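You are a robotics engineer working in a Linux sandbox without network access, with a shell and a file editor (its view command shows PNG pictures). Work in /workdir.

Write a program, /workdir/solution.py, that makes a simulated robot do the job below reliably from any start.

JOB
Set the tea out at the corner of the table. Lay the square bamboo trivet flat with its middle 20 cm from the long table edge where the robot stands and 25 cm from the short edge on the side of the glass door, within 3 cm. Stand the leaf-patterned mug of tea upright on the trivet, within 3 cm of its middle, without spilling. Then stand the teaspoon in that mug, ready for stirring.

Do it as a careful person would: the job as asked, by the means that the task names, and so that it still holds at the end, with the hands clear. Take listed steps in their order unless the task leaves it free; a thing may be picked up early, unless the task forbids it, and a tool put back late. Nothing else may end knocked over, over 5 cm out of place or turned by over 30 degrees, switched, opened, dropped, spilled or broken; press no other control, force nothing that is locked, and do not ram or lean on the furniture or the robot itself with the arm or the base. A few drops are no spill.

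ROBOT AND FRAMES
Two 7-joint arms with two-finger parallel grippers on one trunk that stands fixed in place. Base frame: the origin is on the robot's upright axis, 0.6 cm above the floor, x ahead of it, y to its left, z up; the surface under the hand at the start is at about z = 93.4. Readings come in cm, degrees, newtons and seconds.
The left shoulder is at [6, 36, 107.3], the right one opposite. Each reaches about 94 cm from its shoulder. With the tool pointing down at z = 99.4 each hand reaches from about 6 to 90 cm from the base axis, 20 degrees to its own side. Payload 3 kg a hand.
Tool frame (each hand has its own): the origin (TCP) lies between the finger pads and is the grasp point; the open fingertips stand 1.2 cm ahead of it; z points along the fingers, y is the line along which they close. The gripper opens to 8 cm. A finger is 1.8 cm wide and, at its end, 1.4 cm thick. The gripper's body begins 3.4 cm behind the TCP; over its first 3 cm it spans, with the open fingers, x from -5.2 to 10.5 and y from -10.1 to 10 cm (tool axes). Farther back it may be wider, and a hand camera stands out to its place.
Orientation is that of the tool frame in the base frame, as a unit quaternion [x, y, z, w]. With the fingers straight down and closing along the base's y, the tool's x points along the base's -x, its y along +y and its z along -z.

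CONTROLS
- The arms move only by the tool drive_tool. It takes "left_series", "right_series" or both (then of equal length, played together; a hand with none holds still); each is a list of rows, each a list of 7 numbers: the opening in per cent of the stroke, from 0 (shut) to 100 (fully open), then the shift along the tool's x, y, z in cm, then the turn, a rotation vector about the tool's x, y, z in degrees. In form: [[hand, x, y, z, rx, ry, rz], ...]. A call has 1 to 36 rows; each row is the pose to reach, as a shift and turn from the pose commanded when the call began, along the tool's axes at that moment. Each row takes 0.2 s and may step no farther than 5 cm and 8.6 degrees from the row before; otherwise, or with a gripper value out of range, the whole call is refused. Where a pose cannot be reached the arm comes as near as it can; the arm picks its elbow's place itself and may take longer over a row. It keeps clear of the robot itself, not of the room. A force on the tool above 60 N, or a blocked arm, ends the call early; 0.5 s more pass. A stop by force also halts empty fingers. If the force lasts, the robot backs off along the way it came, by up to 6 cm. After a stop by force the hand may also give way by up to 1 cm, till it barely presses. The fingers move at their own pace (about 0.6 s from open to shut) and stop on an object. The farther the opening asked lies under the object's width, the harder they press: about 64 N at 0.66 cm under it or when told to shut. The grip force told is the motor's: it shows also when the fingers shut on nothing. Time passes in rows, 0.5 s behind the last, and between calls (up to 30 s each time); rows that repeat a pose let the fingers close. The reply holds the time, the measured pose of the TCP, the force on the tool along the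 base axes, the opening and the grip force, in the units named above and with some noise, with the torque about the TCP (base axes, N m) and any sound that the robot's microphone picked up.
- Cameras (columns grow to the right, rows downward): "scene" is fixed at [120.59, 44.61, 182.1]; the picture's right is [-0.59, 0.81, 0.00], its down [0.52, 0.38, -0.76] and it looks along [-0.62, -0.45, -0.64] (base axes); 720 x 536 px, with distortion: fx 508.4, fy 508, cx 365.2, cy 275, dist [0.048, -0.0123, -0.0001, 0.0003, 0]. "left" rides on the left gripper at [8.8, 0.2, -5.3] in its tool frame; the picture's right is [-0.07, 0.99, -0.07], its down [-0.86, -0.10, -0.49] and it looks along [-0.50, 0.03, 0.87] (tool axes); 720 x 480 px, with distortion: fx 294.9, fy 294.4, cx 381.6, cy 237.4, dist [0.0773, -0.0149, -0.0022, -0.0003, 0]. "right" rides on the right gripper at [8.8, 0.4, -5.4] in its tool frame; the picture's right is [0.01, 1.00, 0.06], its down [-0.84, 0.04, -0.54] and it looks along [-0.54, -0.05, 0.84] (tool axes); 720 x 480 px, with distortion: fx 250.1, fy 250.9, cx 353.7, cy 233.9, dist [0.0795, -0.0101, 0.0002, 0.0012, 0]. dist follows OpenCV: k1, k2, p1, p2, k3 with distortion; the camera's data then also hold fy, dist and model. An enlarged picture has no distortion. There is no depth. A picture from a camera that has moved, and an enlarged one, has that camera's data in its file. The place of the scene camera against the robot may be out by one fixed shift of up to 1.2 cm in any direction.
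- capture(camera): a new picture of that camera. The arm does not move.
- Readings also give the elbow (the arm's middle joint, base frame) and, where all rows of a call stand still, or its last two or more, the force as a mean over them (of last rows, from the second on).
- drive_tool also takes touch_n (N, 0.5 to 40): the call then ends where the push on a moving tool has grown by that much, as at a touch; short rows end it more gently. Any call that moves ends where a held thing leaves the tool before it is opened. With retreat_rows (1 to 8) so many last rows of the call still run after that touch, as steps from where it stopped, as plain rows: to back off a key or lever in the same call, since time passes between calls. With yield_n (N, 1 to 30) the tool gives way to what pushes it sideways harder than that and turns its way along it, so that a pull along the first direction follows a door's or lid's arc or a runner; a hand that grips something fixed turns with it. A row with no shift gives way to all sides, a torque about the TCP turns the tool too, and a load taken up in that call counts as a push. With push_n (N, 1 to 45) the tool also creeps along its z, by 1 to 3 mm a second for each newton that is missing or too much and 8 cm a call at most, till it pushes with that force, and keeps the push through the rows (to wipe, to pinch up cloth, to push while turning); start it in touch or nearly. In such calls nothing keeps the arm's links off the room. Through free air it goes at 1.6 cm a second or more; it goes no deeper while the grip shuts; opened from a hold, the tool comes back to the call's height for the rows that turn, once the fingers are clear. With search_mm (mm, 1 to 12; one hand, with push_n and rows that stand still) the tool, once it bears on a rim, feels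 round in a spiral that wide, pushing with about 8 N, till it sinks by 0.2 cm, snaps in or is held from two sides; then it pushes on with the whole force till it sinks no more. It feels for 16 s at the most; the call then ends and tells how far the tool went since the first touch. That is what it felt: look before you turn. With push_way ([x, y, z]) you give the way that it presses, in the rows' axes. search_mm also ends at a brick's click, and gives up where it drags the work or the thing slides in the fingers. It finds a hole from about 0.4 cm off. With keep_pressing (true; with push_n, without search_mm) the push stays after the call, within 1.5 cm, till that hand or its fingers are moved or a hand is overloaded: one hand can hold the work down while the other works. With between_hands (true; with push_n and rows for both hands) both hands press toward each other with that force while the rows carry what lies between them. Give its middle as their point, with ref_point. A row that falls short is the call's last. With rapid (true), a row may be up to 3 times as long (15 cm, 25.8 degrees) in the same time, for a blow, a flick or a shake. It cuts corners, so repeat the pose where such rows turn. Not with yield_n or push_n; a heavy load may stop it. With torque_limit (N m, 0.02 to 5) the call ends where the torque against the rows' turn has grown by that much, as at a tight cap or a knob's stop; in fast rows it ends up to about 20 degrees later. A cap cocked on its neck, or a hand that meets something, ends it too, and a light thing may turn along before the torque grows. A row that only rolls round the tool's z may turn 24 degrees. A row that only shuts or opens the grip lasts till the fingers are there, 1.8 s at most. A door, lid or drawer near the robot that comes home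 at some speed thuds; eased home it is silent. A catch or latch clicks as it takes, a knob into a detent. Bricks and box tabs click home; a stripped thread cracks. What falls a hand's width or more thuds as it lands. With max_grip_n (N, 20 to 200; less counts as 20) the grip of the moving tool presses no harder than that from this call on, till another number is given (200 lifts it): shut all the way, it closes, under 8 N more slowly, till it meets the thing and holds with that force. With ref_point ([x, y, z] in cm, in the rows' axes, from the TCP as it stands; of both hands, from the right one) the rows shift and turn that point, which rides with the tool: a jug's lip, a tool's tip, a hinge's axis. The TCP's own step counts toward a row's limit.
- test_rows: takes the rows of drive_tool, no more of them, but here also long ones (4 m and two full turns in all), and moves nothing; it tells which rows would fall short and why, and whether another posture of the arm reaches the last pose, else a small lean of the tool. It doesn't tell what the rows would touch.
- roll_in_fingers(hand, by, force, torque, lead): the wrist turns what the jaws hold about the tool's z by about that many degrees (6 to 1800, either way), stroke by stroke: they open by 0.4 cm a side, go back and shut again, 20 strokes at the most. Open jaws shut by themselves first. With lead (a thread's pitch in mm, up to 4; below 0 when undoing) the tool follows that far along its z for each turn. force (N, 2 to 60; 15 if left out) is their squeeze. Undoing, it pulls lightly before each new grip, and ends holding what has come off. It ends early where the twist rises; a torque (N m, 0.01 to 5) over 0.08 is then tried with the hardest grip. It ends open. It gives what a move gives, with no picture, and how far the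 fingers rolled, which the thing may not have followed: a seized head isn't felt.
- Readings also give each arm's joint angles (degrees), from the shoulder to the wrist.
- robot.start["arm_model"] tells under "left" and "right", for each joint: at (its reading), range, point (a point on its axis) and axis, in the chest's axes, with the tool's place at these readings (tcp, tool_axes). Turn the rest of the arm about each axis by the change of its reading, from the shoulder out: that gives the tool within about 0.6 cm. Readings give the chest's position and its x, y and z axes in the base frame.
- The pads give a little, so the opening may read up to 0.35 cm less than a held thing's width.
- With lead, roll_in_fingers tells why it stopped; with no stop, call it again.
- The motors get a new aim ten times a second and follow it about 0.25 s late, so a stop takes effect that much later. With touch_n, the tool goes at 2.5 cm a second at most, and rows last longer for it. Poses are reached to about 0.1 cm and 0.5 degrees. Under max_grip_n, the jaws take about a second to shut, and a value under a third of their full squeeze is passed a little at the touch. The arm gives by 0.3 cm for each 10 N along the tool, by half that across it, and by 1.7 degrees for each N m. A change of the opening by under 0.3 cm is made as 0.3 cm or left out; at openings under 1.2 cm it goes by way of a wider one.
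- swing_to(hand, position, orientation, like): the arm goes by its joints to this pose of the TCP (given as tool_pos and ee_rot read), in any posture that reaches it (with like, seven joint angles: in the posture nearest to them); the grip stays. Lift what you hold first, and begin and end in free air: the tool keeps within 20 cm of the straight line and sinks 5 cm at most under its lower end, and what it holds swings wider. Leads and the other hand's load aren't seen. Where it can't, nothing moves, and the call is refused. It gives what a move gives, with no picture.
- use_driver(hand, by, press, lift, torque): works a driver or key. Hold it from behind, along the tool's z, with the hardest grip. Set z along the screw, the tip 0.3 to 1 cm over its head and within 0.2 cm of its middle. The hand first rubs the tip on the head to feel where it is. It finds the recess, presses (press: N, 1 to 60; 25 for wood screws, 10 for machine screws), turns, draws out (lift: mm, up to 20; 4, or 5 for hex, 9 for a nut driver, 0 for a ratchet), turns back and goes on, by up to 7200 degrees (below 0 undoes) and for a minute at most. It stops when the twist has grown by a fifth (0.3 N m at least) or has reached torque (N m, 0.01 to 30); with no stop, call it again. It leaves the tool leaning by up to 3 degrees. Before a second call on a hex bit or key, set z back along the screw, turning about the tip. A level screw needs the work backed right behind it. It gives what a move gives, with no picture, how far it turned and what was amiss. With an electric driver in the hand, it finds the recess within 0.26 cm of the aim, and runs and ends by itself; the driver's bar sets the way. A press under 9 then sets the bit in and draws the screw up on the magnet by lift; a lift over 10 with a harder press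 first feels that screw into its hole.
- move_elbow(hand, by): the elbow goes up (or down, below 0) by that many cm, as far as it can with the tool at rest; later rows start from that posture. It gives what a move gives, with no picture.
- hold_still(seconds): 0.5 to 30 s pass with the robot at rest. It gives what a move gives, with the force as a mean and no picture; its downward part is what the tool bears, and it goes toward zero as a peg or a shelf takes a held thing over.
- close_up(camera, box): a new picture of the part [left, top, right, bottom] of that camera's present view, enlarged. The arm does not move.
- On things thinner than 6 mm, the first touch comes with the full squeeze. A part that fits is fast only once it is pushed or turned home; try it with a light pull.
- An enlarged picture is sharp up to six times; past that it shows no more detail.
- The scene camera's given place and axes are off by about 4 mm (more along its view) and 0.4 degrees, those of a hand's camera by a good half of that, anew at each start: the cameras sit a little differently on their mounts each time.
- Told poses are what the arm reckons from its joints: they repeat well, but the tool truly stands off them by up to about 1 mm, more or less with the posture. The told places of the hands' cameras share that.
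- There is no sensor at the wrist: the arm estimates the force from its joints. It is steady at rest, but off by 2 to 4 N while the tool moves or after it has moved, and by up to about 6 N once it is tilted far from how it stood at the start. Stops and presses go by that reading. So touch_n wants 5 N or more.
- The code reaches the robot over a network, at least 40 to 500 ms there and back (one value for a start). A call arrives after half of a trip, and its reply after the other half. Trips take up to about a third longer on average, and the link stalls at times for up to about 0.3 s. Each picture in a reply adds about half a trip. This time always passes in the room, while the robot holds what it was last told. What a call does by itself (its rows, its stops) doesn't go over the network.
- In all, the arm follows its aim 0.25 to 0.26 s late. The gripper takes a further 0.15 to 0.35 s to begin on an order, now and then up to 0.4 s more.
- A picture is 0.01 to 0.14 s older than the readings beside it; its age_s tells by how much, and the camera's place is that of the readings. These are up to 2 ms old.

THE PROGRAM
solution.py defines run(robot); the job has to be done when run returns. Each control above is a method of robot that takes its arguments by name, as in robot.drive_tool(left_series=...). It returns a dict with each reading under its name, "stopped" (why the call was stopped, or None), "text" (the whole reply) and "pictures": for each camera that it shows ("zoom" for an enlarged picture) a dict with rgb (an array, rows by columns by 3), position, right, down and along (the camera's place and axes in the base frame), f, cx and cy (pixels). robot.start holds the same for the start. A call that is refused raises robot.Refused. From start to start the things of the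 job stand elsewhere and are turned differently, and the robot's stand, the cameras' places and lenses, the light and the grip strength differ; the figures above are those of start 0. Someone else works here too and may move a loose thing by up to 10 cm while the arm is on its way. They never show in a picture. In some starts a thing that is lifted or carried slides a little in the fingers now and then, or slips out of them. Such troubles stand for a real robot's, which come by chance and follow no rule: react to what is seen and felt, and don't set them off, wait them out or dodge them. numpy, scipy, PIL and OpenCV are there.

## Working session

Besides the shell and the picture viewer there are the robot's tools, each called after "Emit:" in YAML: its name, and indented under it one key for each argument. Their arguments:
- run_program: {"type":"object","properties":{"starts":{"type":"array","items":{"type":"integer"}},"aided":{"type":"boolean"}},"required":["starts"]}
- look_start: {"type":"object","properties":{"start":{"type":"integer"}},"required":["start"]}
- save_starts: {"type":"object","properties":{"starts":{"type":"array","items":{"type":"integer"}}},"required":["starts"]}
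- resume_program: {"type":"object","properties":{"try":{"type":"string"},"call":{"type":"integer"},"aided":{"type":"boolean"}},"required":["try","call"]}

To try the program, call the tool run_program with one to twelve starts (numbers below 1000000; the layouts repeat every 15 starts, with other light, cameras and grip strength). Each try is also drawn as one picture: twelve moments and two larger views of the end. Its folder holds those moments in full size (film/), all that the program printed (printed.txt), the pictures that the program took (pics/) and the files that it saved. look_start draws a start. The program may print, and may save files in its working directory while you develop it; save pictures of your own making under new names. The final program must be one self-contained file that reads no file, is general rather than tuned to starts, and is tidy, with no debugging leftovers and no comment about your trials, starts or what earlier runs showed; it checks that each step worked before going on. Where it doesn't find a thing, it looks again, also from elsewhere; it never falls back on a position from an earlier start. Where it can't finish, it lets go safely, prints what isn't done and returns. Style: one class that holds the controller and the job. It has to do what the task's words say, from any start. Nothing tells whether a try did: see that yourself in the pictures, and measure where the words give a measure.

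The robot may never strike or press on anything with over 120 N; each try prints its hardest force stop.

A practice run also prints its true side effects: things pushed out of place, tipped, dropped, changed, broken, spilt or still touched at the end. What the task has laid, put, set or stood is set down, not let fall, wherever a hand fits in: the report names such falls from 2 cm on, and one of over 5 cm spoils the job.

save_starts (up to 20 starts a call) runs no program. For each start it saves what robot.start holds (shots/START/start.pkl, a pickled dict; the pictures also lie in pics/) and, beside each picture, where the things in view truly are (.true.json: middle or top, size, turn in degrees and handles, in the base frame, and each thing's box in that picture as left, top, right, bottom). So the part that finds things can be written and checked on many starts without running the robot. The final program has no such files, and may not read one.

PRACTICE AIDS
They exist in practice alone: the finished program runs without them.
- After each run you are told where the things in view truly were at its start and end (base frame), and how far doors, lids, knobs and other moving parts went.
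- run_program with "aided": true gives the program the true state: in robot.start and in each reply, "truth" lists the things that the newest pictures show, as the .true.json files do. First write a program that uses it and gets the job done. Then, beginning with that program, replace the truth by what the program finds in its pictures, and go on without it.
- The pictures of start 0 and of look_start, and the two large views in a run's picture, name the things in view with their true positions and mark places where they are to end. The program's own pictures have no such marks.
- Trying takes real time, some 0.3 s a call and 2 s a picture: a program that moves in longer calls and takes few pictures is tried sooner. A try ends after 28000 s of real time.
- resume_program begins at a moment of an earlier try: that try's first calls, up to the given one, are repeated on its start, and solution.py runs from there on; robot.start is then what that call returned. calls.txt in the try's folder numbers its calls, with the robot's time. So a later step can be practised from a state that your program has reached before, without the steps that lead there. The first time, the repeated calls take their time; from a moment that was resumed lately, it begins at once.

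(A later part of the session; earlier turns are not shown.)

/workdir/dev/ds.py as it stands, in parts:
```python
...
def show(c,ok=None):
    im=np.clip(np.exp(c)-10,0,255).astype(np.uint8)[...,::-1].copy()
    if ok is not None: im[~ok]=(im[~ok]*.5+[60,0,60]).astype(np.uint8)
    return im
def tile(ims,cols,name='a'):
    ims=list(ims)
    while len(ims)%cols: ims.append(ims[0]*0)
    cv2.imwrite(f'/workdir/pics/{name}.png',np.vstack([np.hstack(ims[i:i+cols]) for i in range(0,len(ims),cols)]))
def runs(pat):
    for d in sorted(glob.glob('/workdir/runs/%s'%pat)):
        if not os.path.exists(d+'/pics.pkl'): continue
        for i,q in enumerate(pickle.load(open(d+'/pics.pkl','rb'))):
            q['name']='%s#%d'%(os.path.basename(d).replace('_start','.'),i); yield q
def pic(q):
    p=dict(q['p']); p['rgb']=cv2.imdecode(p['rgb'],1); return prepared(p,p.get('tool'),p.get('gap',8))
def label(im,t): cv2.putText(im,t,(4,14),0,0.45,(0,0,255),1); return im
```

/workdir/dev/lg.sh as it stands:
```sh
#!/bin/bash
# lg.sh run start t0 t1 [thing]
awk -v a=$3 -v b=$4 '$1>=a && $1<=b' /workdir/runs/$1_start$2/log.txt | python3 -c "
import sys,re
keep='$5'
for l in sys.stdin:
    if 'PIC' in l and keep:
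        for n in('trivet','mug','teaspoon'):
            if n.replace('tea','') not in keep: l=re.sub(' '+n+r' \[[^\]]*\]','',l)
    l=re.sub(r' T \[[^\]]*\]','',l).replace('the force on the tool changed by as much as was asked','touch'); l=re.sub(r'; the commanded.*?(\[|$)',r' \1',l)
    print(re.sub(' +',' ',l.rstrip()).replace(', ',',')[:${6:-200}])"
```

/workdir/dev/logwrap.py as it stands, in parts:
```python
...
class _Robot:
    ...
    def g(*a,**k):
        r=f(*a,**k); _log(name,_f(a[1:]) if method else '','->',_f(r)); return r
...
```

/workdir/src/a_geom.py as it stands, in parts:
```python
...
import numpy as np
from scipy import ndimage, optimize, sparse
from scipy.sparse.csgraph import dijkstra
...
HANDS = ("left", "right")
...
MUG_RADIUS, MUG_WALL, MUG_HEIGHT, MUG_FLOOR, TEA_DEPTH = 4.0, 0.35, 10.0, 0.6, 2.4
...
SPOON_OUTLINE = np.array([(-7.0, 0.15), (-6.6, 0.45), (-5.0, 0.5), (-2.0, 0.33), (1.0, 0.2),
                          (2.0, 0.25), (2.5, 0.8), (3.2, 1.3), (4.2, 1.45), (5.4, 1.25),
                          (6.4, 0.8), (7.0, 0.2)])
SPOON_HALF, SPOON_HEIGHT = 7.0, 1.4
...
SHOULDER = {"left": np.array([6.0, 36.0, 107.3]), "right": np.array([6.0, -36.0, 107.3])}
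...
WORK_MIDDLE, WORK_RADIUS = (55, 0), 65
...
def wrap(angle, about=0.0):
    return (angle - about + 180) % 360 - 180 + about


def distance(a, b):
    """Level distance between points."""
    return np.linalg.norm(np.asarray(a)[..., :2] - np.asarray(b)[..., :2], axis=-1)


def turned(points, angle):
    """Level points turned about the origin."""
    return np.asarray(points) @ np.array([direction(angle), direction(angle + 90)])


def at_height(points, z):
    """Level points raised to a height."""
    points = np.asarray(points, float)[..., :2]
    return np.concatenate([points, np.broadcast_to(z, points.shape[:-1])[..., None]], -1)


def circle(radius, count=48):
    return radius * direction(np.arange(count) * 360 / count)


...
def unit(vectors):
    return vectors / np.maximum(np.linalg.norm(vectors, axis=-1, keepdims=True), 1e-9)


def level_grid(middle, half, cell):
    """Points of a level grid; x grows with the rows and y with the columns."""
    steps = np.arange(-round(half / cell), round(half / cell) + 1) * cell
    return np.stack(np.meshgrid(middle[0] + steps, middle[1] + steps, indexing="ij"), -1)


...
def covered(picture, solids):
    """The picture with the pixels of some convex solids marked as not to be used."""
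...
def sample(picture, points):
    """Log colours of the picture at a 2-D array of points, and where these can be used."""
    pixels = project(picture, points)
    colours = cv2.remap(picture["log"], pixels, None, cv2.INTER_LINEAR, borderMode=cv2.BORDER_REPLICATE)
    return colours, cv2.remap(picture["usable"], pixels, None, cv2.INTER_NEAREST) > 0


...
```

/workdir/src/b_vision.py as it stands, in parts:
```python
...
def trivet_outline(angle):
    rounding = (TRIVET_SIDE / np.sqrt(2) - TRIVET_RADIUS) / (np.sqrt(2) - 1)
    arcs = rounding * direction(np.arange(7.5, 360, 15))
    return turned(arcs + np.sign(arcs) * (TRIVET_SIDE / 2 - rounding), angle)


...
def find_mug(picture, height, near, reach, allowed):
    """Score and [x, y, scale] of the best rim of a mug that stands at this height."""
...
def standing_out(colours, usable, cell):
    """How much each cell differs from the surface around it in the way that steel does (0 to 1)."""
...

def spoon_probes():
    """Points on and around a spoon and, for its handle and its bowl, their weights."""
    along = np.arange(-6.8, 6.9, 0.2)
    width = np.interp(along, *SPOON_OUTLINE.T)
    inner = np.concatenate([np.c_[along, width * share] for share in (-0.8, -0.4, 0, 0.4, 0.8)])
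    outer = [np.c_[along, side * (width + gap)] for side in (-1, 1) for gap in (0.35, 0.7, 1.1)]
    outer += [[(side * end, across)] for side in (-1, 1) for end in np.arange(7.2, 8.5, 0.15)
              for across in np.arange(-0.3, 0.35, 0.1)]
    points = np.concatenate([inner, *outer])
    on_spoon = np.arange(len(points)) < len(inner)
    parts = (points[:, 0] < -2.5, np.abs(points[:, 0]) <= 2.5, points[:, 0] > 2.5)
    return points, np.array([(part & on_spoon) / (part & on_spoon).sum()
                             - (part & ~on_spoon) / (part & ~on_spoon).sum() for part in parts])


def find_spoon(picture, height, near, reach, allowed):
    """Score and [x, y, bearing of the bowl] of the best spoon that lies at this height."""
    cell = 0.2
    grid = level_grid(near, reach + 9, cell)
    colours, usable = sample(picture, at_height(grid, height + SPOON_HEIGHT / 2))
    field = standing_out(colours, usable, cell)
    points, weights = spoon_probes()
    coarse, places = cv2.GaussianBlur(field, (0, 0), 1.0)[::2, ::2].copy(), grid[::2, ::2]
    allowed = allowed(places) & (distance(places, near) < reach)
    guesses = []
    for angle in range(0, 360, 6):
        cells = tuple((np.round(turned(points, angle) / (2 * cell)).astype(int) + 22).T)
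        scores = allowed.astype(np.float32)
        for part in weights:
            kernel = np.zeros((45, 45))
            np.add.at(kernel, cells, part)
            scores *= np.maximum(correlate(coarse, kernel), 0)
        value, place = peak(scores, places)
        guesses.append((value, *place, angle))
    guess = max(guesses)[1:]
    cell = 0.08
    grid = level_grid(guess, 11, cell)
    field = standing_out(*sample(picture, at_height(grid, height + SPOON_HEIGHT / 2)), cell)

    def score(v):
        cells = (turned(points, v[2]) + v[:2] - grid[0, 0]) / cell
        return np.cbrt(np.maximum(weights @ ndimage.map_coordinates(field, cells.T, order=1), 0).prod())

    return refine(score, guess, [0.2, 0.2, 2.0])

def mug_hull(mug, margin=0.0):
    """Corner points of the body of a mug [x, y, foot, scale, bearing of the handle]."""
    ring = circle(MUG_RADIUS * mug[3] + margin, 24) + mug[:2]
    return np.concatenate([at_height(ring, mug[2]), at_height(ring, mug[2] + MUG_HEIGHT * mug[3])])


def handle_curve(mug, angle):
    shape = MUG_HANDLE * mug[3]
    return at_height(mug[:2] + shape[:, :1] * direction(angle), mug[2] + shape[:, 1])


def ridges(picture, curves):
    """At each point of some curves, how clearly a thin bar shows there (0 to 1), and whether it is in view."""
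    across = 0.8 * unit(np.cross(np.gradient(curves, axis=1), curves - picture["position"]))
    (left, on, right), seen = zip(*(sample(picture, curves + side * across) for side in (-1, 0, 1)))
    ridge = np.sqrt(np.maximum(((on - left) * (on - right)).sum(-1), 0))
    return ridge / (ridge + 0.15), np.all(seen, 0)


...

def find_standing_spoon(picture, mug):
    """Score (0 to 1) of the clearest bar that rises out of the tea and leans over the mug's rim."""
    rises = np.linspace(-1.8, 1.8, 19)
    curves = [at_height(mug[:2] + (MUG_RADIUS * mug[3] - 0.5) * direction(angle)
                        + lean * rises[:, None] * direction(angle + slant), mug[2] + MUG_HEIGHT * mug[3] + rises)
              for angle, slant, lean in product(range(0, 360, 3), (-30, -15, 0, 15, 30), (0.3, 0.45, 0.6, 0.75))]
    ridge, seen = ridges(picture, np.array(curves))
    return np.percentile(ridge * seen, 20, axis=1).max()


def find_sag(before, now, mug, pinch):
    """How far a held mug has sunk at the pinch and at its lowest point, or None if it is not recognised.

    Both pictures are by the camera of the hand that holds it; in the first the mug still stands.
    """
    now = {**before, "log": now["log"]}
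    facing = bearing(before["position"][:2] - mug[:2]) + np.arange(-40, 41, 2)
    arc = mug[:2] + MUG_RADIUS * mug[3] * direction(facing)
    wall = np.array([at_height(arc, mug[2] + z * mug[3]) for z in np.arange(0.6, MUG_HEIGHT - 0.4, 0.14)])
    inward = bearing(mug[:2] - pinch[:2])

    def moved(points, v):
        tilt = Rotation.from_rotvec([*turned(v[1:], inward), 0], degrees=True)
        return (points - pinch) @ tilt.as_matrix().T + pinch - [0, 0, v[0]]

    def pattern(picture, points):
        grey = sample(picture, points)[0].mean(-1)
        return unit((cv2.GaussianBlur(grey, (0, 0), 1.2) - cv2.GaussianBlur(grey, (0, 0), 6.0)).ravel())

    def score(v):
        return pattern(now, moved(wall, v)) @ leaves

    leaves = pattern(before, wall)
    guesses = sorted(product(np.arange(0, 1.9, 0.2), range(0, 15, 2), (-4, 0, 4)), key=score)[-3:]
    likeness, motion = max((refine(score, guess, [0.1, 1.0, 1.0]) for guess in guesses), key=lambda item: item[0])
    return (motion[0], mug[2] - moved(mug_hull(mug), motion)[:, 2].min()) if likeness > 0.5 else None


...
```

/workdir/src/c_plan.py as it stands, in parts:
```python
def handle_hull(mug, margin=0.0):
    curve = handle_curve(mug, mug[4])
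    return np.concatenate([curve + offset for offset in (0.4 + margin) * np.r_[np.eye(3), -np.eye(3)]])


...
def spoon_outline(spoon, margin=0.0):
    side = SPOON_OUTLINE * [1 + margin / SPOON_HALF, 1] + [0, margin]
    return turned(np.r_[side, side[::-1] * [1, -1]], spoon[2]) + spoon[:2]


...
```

View /workdir/pics/a.png

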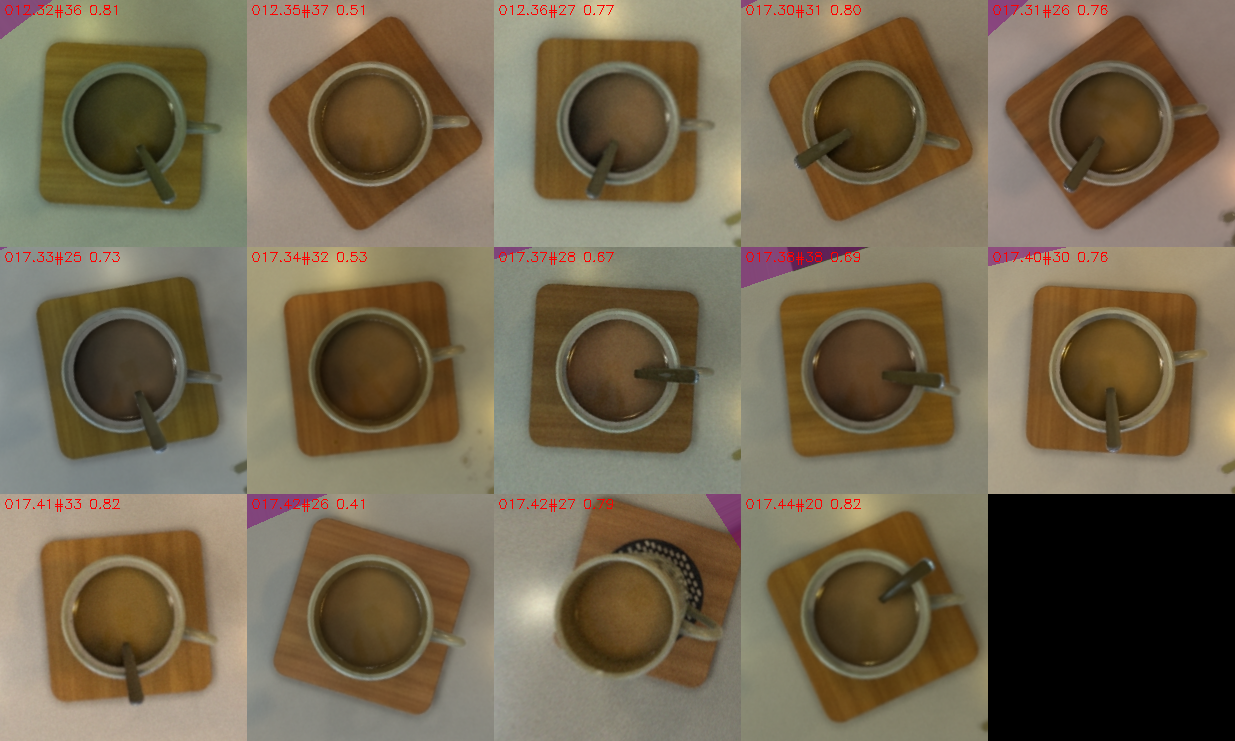

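```bash
cd /workdir && python3 - <<'E'
p='src/b_vision.py'; s=open(p).read()
a=s.index('def find_standing_spoon'); b=s.index('def find_sag')
s=s[:a]+'''def find_standing_spoon(picture, mug):
    """How clearly (0 to 1) a bar comes out of the mug and crosses its rim."""
    radii = MUG_RADIUS * mug[3] - np.arange(0.1, 0.95, 0.1)
    spokes = at_height(mug[:2] + radii[:, None] * circle(1.0, 180)[:, None], mug[2] + MUG_HEIGHT * mug[3])
    ridge, seen = ridges(picture, [np.roll(spokes, shift, 0) for shift in (-7, 0, 7)])
    return ndimage.uniform_filter1d((ridge * seen).mean(1), 3, mode="wrap").max()


'''+s[b:]
a=s.index('def ridges'); b=s.index('def find_standing_spoon')
s=s[:a]+'''def ridges(picture, stripes):
    """How clearly (0 to 1) the middle of three stripes of points differs from both others, and if all show."""
    (left, on, right), seen = zip(*(sample(picture, stripe) for stripe in stripes))
    ridge = np.sqrt(np.maximum(((on - left) * (on - right)).sum(-1), 0))
    return ridge / (ridge + 0.15), np.all(seen, 0)


def find_handle(pictures, mug):
    """Bearing at which a thin loop stands out from the mug's body."""
    angles = np.arange(-180, 180, 2)
    curves = np.array([handle_curve(mug, angle) for angle in angles])
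    evidence = np.zeros(len(angles))
    for picture in pictures:
        across = 0.8 * unit(np.cross(np.gradient(curves, axis=1), curves - picture["position"]))
        ridge, seen = ridges(covered(picture, [mug_hull(mug, 0.3)]), [curves - across, curves, curves + across])
        evidence += (seen * (ridge - 0.3)).sum(1)
    return angles[ndimage.gaussian_filter1d(evidence, 1.5, mode="wrap").argmax()]


'''+s[b:]
open(p,'w').write(s)
E
cat > dev/e2.py <<'E'
from ds import *
pos=[];neg=[]
for pat in sys.argv[1:]:
  for q in runs(pat+'_*'):
    m=q['belief']['mug']
    if q['who'][-1]!='close_views' or m.size<5 or 'mug' not in q['T']: continue
    if distance(q['T']['mug'],m)>0.7 or distance(q['p']['position'],m)>14: continue
    p=pic(q)
    sc,v=find_mug(p,m[2],m,4,lambda g:np.ones(g.shape[:2],bool))
    if sc<.6: continue
    m=np.r_[v[:2],m[2],v[2],m[4]]
    s=find_standing_spoon(p,m)
    (pos if 'teaspoon' in q['T'] and distance(q['T']['teaspoon'],m)<4 else neg).append((round(float(s),2),q['name']))
print(len(pos),sorted(pos)[:12]);print(len(neg),sorted(neg)[-12:])
E
cd dev && python3 e2.py 012 017; cd ..; dev/lg.sh 017 39 150 175 spoon 200; dev/lg.sh 017 43 118 146 spoon 200
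```

```text
30 [(0.74, '017.44#19'), (0.74, '017.44#21'), (0.75, '017.44#20'), (0.76, '017.30#30'), (0.79, '017.30#32'), (0.79, '017.37#27'), (0.79, '017.37#28'), (0.8, '017.38#38'), (0.8, '017.38#39'), (0.8, '017.41#33'), (0.81, '017.33#24'), (0.81, '017.33#25')]
54 [(0.45, '017.30#19'), (0.45, '017.42#21'), (0.46, '017.30#20'), (0.46, '017.41#21'), (0.46, '017.42#25'), (0.47, '017.42#27'), (0.49, '012.32#22'), (0.5, '012.35#25'), (0.51, '012.36#14'), (0.51, '017.41#10'), (0.52, '017.41#15'), (0.55, '017.42#12')]
 151.1 #68 drive r [41.74,-32.56,110.3] F [-0.4,-0.3,0.5] gap 2.62 0.0
 153.2 carry_mug ([ 42.77 -29.1 ]) -> None
 153.2 #69 drive r [49.16,-27.8,118.12] F [0.5,-0.1,-0.8] gap 7.94 0.1
 156.2 #70 PIC19 right close_views teaspoon [38.2,3.5,94.8,-78.0,0.0,94.1,95.5]
 156.2 find_mug -> (0.96,[ 42.91 -29.23 0.98])
 156.2 find_handle -> 72
 156.2 #71 drive r [49.16,-27.78,118.96] F [0.7,0.2,-1.0] gap 7.94 0.0
 158.2 #72 PIC20 right close_views teaspoon [38.2,3.5,94.8,-78.0,0.0,94.1,95.5]
 158.2 find_trivet -> (0.81,[ 42.77 -29.1 40. ])
 158.2 stand_mug () -> None
 158.2 #73 drive r [36.06,-47.98,127.99] F [1.7,0.8,-0.9] gap 7.94 0.0
 161.3 #74 drive l [81.66,41.96,114.04] F [-0.5,-0.6,-0.8] gap 8.01 0.0
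 164.8 #75 PIC21 left close_views teaspoon [38.2,3.5,94.8,-78.0,0.0,94.1,95.5]
 164.8 find_spoon -> (0.62,[ 88.8 42.13 270.26])
 164.8 plan_dip () -> None
 164.8 #76 drive l [81.56,41.58,114.1] F [0.7,-0.6,-1.4] gap 8.01 0.0
 167.0 #77 PIC22 left close_views teaspoon [38.2,3.5,94.8,-78.0,0.0,94.1,95.5]
 167.0 find_spoon -> (0.61,[ 88.82 42.17 270.49])
 167.0 #78 drive l [36.04,48.02,127.94] F [-0.1,0.0,-1.8] gap 8.01 0.0
 171.7 table 94.13 goal [ 42.45 -28.73]
 171.7 #79 PIC23 scene end teaspoon [38.2,3.5,94.8,-78.0,0.0,94.1,95.5]
 118.1 #61 PIC18 right still_there teaspoon [78.2,-15.8,94.4,-150.0,0.0,93.7,95.1]
 118.1 find_spoon -> (0.65,[ 77.57 -16.12 210.89])
 118.1 still_there (spoon,right) -> True
 118.1 #62 drive r [79.26,-15.1,97.06] F [0.7,-0.1,0.0] gap 3.42 0.2
 120.2 #63 drive r [79.3,-15.12,95.13] F [1.0,-1.5,2.9] gap 3.42 0.0 ['touch_n']
 122.5 feel (right,[ 79.28 -15.1 94.98 210.89 -14. 0. ]) -> False
 122.5 #64 drive r [79.3,-15.17,95.11] F [1.0,-3.8,3.7] gap 0.0 40.1
 124.5 #65 PIC19 right pick_spoon teaspoon [84.9,-10.2,94.4,-163.0,13.0,93.3,95.5]
 124.5 #66 drive r [79.24,-15.04,95.1] F [0.4,-2.8,2.5] gap 2.58 0.0
 126.6 #67 drive r [79.33,-15.06,101.03] F [0.1,1.2,0.4] gap 2.6 0.1
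 128.5 pick_spoon (right,(-2.00,0,-14)) -> None
 128.5 #68 drive r [73.78,-17.09,113.63] F [0.5,1.2,1.8] gap 8.0 0.1
 131.0 #69 PIC20 right close_views teaspoon [84.9,-9.7,94.4,-166.0,18.0,93.2,95.6]
 131.0 find_spoon -> (0.59,[ 83.92 -9.86 191.18])
 131.0 #70 drive r [77.08,-12.14,113.67] F [-0.6,-0.5,-1.9] gap 8.0 0.1
 133.2 #71 PIC21 right close_views teaspoon [84.9,-9.7,94.4,-166.0,18.0,93.2,95.6]
 133.2 find_spoon -> (0.61,[ 84.06 -9.71 191.21])
 133.2 shift_spoon ([ 47.03 -27.79]) -> None
 133.2 #72 drive r [77.18,-12.07,113.71] F [0.0,-0.2,-2.1] gap 8.0 0.0
 135.1 #73 PIC22 right close_views teaspoon [84.9,-9.7,94.4,-166.0,18.0,93.2,95.6]
 135.1 find_spoon -> (0.61,[ 84.05 -9.71 191.12])
 135.1 plan_dip () -> None
 135.1 #74 drive r [77.18,-12.07,113.7] F [-0.2,-0.4,-2.1] gap 8.0 0.0
 137.1 #75 PIC23 right close_views teaspoon [84.9,-9.7,94.4,-166.0,18.0,93.2,95.6]
 137.1 find_spoon -> (0.61,[ 84.09 -9.71 191.18])
 137.1 #76 test right hand would fall short: row 1,2,3,6,7,8 (row 1: the arm is stretched; short by 0.3 cm and 5.0 degrees; another posture of the arm reaches the last pose)
 137.1 #77 test right hand would fall short: row 1,2,3,6,7,8 (row 1: the arm is stretched; short by 0.3 cm and 5.0 degrees; another posture of the arm reaches the last pose)
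 137.1 #78 test right hand would fall short: row 1,2,3,6,7,8 (row 1: the arm is stretched; short by 0.3 cm and 5.0 degrees; another posture of the arm reaches the last pose)
 137.1 #79 test right hand would fall short: row 1,2,3,5,6,7,8 (row 1: the arm is stretched; short by 0.8 cm and 10.0 degrees; another posture of the arm reaches the last pose)
 137.1 #80 test right hand would fall short: row 1,2,3,5,6,7,8 (row 1: the arm is stretched; short by 0.8 cm and 10.0 degrees; another posture of the arm reaches the last pose)
 137.1 #81 test right hand would fall short: row 1,2,3,5,6,7,8 (row 1: the arm is stretched; short by 0.8 cm and 10.0 degrees; another posture of the arm reaches the last pose)
 137.1 #82 test right hand would fall short: row 1,2,3,6,7,8 (row 1: the arm is stretched; short by 0.6 cm and 8.0 degrees; another posture of the arm reaches the last pose)
 137.1 #83 test right hand would fall short: row 1,2,3,6,7,8 (row 1: the arm is stretched; short by 0.6 cm and 8.0 degrees; another posture of the arm reaches the last pose)
 137.1 #84 test right hand would fall short: row 1,2,3,6,7,8 (row 1: the arm is stretched; short by 0.6 cm and 8.0 degrees; another posture of the arm reaches the last pose)
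 137.1 #85 drive r [35.95,-47.89,127.9] F [0.8,-0.7,-1.4] gap 8.0 0.1
 144.4 table 93.7 goal [ 47.01 -28.09]
 144.4 #86 PIC24 scene end teaspoon [84.9,-9.7,94.4,-166.0,18.0,93.2,95.6]
```

```bash
cd /workdir && grep -h "find_spoon" runs/017_start39/log.txt; cat > dev/v3.py <<'E'
from ds import *
ims=[]
for q in runs('017_start39'):
    i=int(q['name'].split('#')[1])
    if i in(0,1,2,3,21):
        p=pic(q); ims.append(label(cv2.resize(show(p['log']),(600,400)),q['name']))
        if i==21:
            g=level_grid((88.8,42),12,0.06); c,ok=sample(p,at_height(g,94.8)); 
            ims.append(cv2.resize(np.hstack([show(c,ok)[:,:],cv2.cvtColor((standing_out(c,ok,0.06)*255).astype(np.uint8),cv2.COLOR_GRAY2BGR)]),(600,400)))
tile(ims,2)
E
cd dev && python3 v3.py
```

```text
   9.8 find_spoon  -> (0.58, [ 89.01  41.75 268.24])
   9.8 find_spoon  -> (0.68, [ 88.91  42.57 269.07])
   9.8 find_spoon  -> (0.51, [90.78 52.85 92.07])
   9.8 find_spoon  -> (0.68, [ 38.08   3.48 283.44])
 164.8 find_spoon  -> (0.62, [ 88.8   42.13 270.26])
 167.0 find_spoon  -> (0.61, [ 88.82  42.17 270.49])
```

View /workdir/pics/a.png

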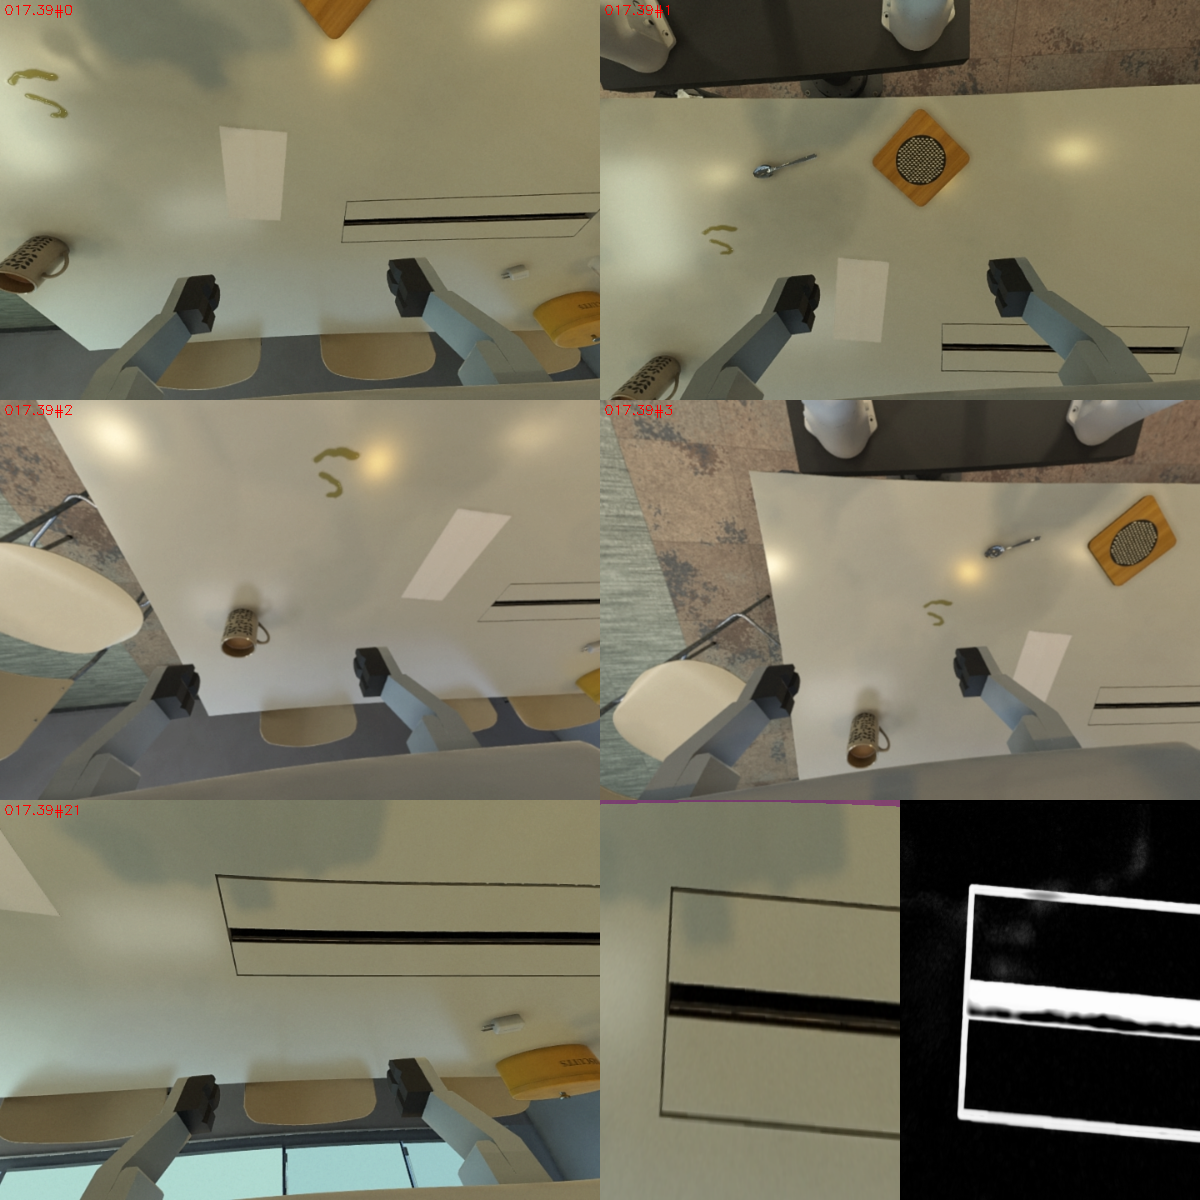

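```bash
cd /workdir && python3 - <<'E'
p='src/b_vision.py'; s=open(p).read()
a=s.index('def spoon_probes'); b=s.index('def find_spoon')
s=s[:a]+'''def spoon_probes():
    """Points on and around a spoon, and their weights in the tests of its sides, its ends and its bowl's width."""
    def band(begin, end, shares=(-0.8, -0.4, 0, 0.4, 0.8), gaps=(0,)):
        along = np.arange(begin, end, 0.2)
        width = np.interp(along, *SPOON_OUTLINE.T)
        return np.concatenate([np.c_[along, width * share + np.sign(share) * gap]
                               for share, gap in product(shares, gaps)])

    tests = [(band(*part), band(*part, (-1, 1), (0.35, 0.7, 1.1))) for part in [(-6.8, -2.5), (-2.4, 2.5), (2.6, 6.9)]]
    tests += [(band(-6.6, -4.5), band(-10.0, -7.3)), (band(4.6, 6.7), band(7.4, 10.1)),
              (band(3.4, 5.5, (-0.8, -0.6, 0.6, 0.8)), band(-2.0, 1.1, (-1, 1), (0.7, 1.0)))]
    weights = linalg.block_diag(*(np.r_[np.full(len(on), 1 / len(on)), np.full(len(off), -1 / len(off))]
                                  for on, off in tests))
    return np.concatenate([points for test in tests for points in test]), weights


'''+s[b:]
s=s.replace("reach + 9, cell)\n    colours, usable = sample(picture, at_height(grid, height + SPOON_HEIGHT / 2))","reach + 11, cell)\n    colours, usable = sample(picture, at_height(grid, height + SPOON_HEIGHT / 2))")
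s=s.replace(".astype(int) + 22).T)",".astype(int) + 26).T)").replace("np.zeros((45, 45))","np.zeros((53, 53))").replace("grid = level_grid(guess, 11, cell)","grid = level_grid(guess, 12, cell)")
s=s.replace("return np.cbrt(np.maximum(weights @ ndimage.map_coordinates(field, cells.T, order=1), 0).prod())","return np.maximum(weights @ ndimage.map_coordinates(field, cells.T, order=1), 0).prod() ** (1 / len(weights))")
open(p,'w').write(s)
p='src/a_geom.py'; s=open(p).read()
s=s.replace("from scipy import ndimage, optimize, sparse","from scipy import linalg, ndimage, optimize, sparse")
open(p,'w').write(s)
E
cat > dev/e3.py <<'E'
# spoon scores: true vs best false, on all run pictures
from ds import *
exec(open('/workdir/src/c_plan.py').read())
from multiprocessing import Pool
cv2.setNumThreads(1)
def job(d):
    out=[]; Q=list(runs(os.path.basename(d))); co=Q[-1]['belief']['corner']; T={}; done=set()
    for q in Q[::-1]: T.update(q['T'])
    ok=lambda g:(turned(g[...,:2]-co[:2],-co[2]).min(-1)>0.5)&(np.minimum(*(distance(g,SHOULDER[h]) for h in HANDS))<102)
    for q in Q:
        T.update(q['T'])
        if q['cam']=='scene': continue
        w=q['who']; wide=w[-1]=='overview'
        close=(w[-1]=='still_there' and 'pick_spoon' in w) or (w[-1]=='close_views' and distance(q['p']['position'],T['teaspoon'])<18 and w[-3] in('shift_spoon','stand_spoon'))
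        if not(wide or close) or T['teaspoon'][2]>q['table']+3: continue
        key=tuple((np.r_[q['p']['position'],T['teaspoon'][:2]]/3).round())
        if key in done: continue
        done.add(key)
        p=pic(q); z=q['table']; m=np.r_[T['mug'][:2],T['mug'][5],1,T['mug'][3]+180]; sp=T['teaspoon'][[0,1,3]]
        p=covered(p,[mug_hull(m,1.2),handle_hull(m,1.2),at_height(trivet_outline(T['trivet'][3]+2)*1.2+T['trivet'][:2],z)])
        vis=sample(p,at_height(spoon_outline(sp),z+.7)[None])[1].mean()
        s,v=find_spoon(p,z,sp,6,ok) if vis>0.85 else (None,sp)
        f,fv=find_spoon(covered(p,[at_height(spoon_outline(sp,2.5),z+.7)]),z,*((WORK_MIDDLE,WORK_RADIUS) if wide else (sp,25)),ok)
        out.append((q['name'],w[-1],s,turned(v[:2]-sp[:2],-sp[2]),wrap(v[2]-sp[2]),f,fv))
    return out
if __name__=='__main__':
    D=[d for pat in sys.argv[1:] for d in sorted(glob.glob('/workdir/runs/%s_*'%pat))]
    R=sum(Pool(2).map(job,D),[])
    for w in('overview','close_views','still_there'):
        r=[x for x in R if x[1]==w]; t=[x for x in r if x[2] is not None]
        print(w,len(t),'true pct',np.percentile([x[2] for x in t],[0,5,25,50]).round(2),[(x[0],round(x[2],2)) for x in sorted(t,key=lambda x:x[2])[:5]])
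        e=np.array([[*x[3],x[4]] for x in t]); print('  err mean',e.mean(0).round(2),'p90',np.percentile(abs(e),90,0).round(2),'max',abs(e).max(0).round(2),[t[i][0] for i in abs(e).argmax(0)])
        print('  false',[(x[0],round(x[5],2),x[6][:2].round().tolist()) for x in sorted(r,key=lambda x:-x[5])[:6]])
E
cd dev && time python3 e3.py 009 012 017 2>&1 | sed 's/np.float64//g'
```

```text
overview 77 true pct [0.5  0.52 0.62 0.67] [('017.43#0', (0.5)), ('009.42#3', (0.51)), ('017.42#3', (0.51)), ('009.31#2', (0.52)), ('009.43#0', (0.52))]
  err mean [ 0.17 -0.12  0.28] p90 [0.82 0.82 6.06] max [1.76 1.2  9.06] ['017.34#1', '012.34#0', '009.43#0']
  false [('017.39#1', (0.72), [89.0, 42.0]), ('012.33#3', (0.66), [94.0, 53.0]), ('009.39#1', (0.65), [89.0, 42.0]), ('017.33#3', (0.65), [94.0, 53.0]), ('009.33#3', (0.64), [94.0, 53.0]), ('017.38#2', (0.62), [79.0, 51.0])]
close_views 38 true pct [0.65 0.66 0.67 0.7 ] [('017.41#27', (0.65)), ('017.44#15', (0.65)), ('017.33#19', (0.66)), ('017.33#16', (0.66)), ('017.31#16', (0.66))]
  err mean [ 0.14 -0.04  0.79] p90 [0.37 0.24 3.7 ] max [0.59 0.36 4.23] ['017.43#16', '017.30#25', '017.41#27']
  false [('012.35#5', (0.37), [19.0, 6.0]), ('012.35#8', (0.29), [20.0, -3.0]), ('017.38#9', (0.29), [22.0, -9.0]), ('012.35#9', (0.29), [19.0, 5.0]), ('012.35#20', (0.29), [75.0, -50.0]), ('012.37#5', (0.28), [19.0, 5.0])]
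still_there 67 true pct [0.62 0.68 0.7  0.72] [('017.37#24', (0.62)), ('009.33#14', (0.67)), ('017.33#17', (0.67)), ('017.33#21', (0.68)), ('009.30#39', (0.68))]
  err mean [0.23 0.01 0.2 ] p90 [0.47 0.22 1.45] max [0.73 0.29 2.65] ['009.40#23', '009.30#39', '009.32#21']
  false [('017.38#12', (0.39), [21.0, 7.0]), ('009.40#39', (0.38), [25.0, -9.0]), ('009.40#27', (0.37), [25.0, -8.0]), ('009.37#12', (0.34), [20.0, -2.0]), ('017.40#6', (0.27), [23.0, -18.0]), ('009.40#23', (0.27), [23.0, -19.0])]
real	4m26.003s
user	8m19.847s
sys	0m4.035s
```

```bash
cd /workdir && cat > dev/e4.py <<'E'
from ds import *
np.set_printoptions(precision=2,suppress=True)
want={'017.39#1':(89,42),'012.33#3':(94,53),'009.39#1':(89,42),'017.38#2':(79,51),'017.39#21':(89,42),'017.39#0':(89,42),'017.43#0':0,'009.42#3':0,'009.31#2':0,'017.37#24':0,'017.41#27':0,'017.39#3':0,'017.44#15':0,'017.33#19':0}
pts,W=spoon_probes(); ims=[]
for n,near in want.items():
    for q in runs(n.split('#')[0].replace('.','_start')):
        if q['name']!=n: continue
        p=pic(q); z=q['table']
        s,v=find_spoon(p,z,near or q['T']['teaspoon'][:2],5,lambda g:np.ones(g.shape[:2],bool))
        g=level_grid(v,12,.08); c,ok=sample(p,at_height(g,z+.7)); f=standing_out(c,ok,.08)
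        cells=(turned(pts,v[2])+v[:2]-g[0,0])/.08
        print(n,'F' if near else 'T',round(s,2),W@ndimage.map_coordinates(f,cells.T,order=1))
        ims.append(label(cv2.resize(np.vstack([show(c,ok),cv2.cvtColor((f*255).astype(np.uint8),cv2.COLOR_GRAY2BGR)]),(180,360)),n))
tile(ims,7)
E
cd dev && python3 e4.py
```

```text
017.39#1 F 0.72 [0.8  0.59 0.63 0.96 0.77 0.64]
012.33#3 F 0.65 [0.69 0.5  0.66 0.64 0.86 0.59]
009.39#1 F 0.65 [0.83 0.52 0.57 0.89 0.61 0.54]
017.38#2 F 0.62 [0.49 0.56 0.75 0.53 0.91 0.6 ]
017.39#21 F 0.57 [0.47 0.65 0.62 0.54 0.52 0.64]
017.39#0 F 0.61 [0.7  0.51 0.55 0.92 0.53 0.52]
017.43#0 T 0.5 [0.44 0.27 0.41 0.68 0.74 0.62]
009.42#3 T 0.51 [0.48 0.34 0.52 0.62 0.58 0.58]
009.31#2 T 0.52 [0.51 0.33 0.43 0.52 0.81 0.67]
017.37#24 T 0.62 [0.46 0.43 0.59 0.77 0.83 0.75]
017.41#27 T 0.65 [0.76 0.55 0.56 0.86 0.5  0.72]
017.39#3 T 0.71 [0.75 0.58 0.69 0.73 0.82 0.72]
017.44#15 T 0.65 [0.68 0.53 0.53 0.63 0.85 0.76]
017.33#19 T 0.66 [0.67 0.49 0.55 0.78 0.87 0.7 ]
```

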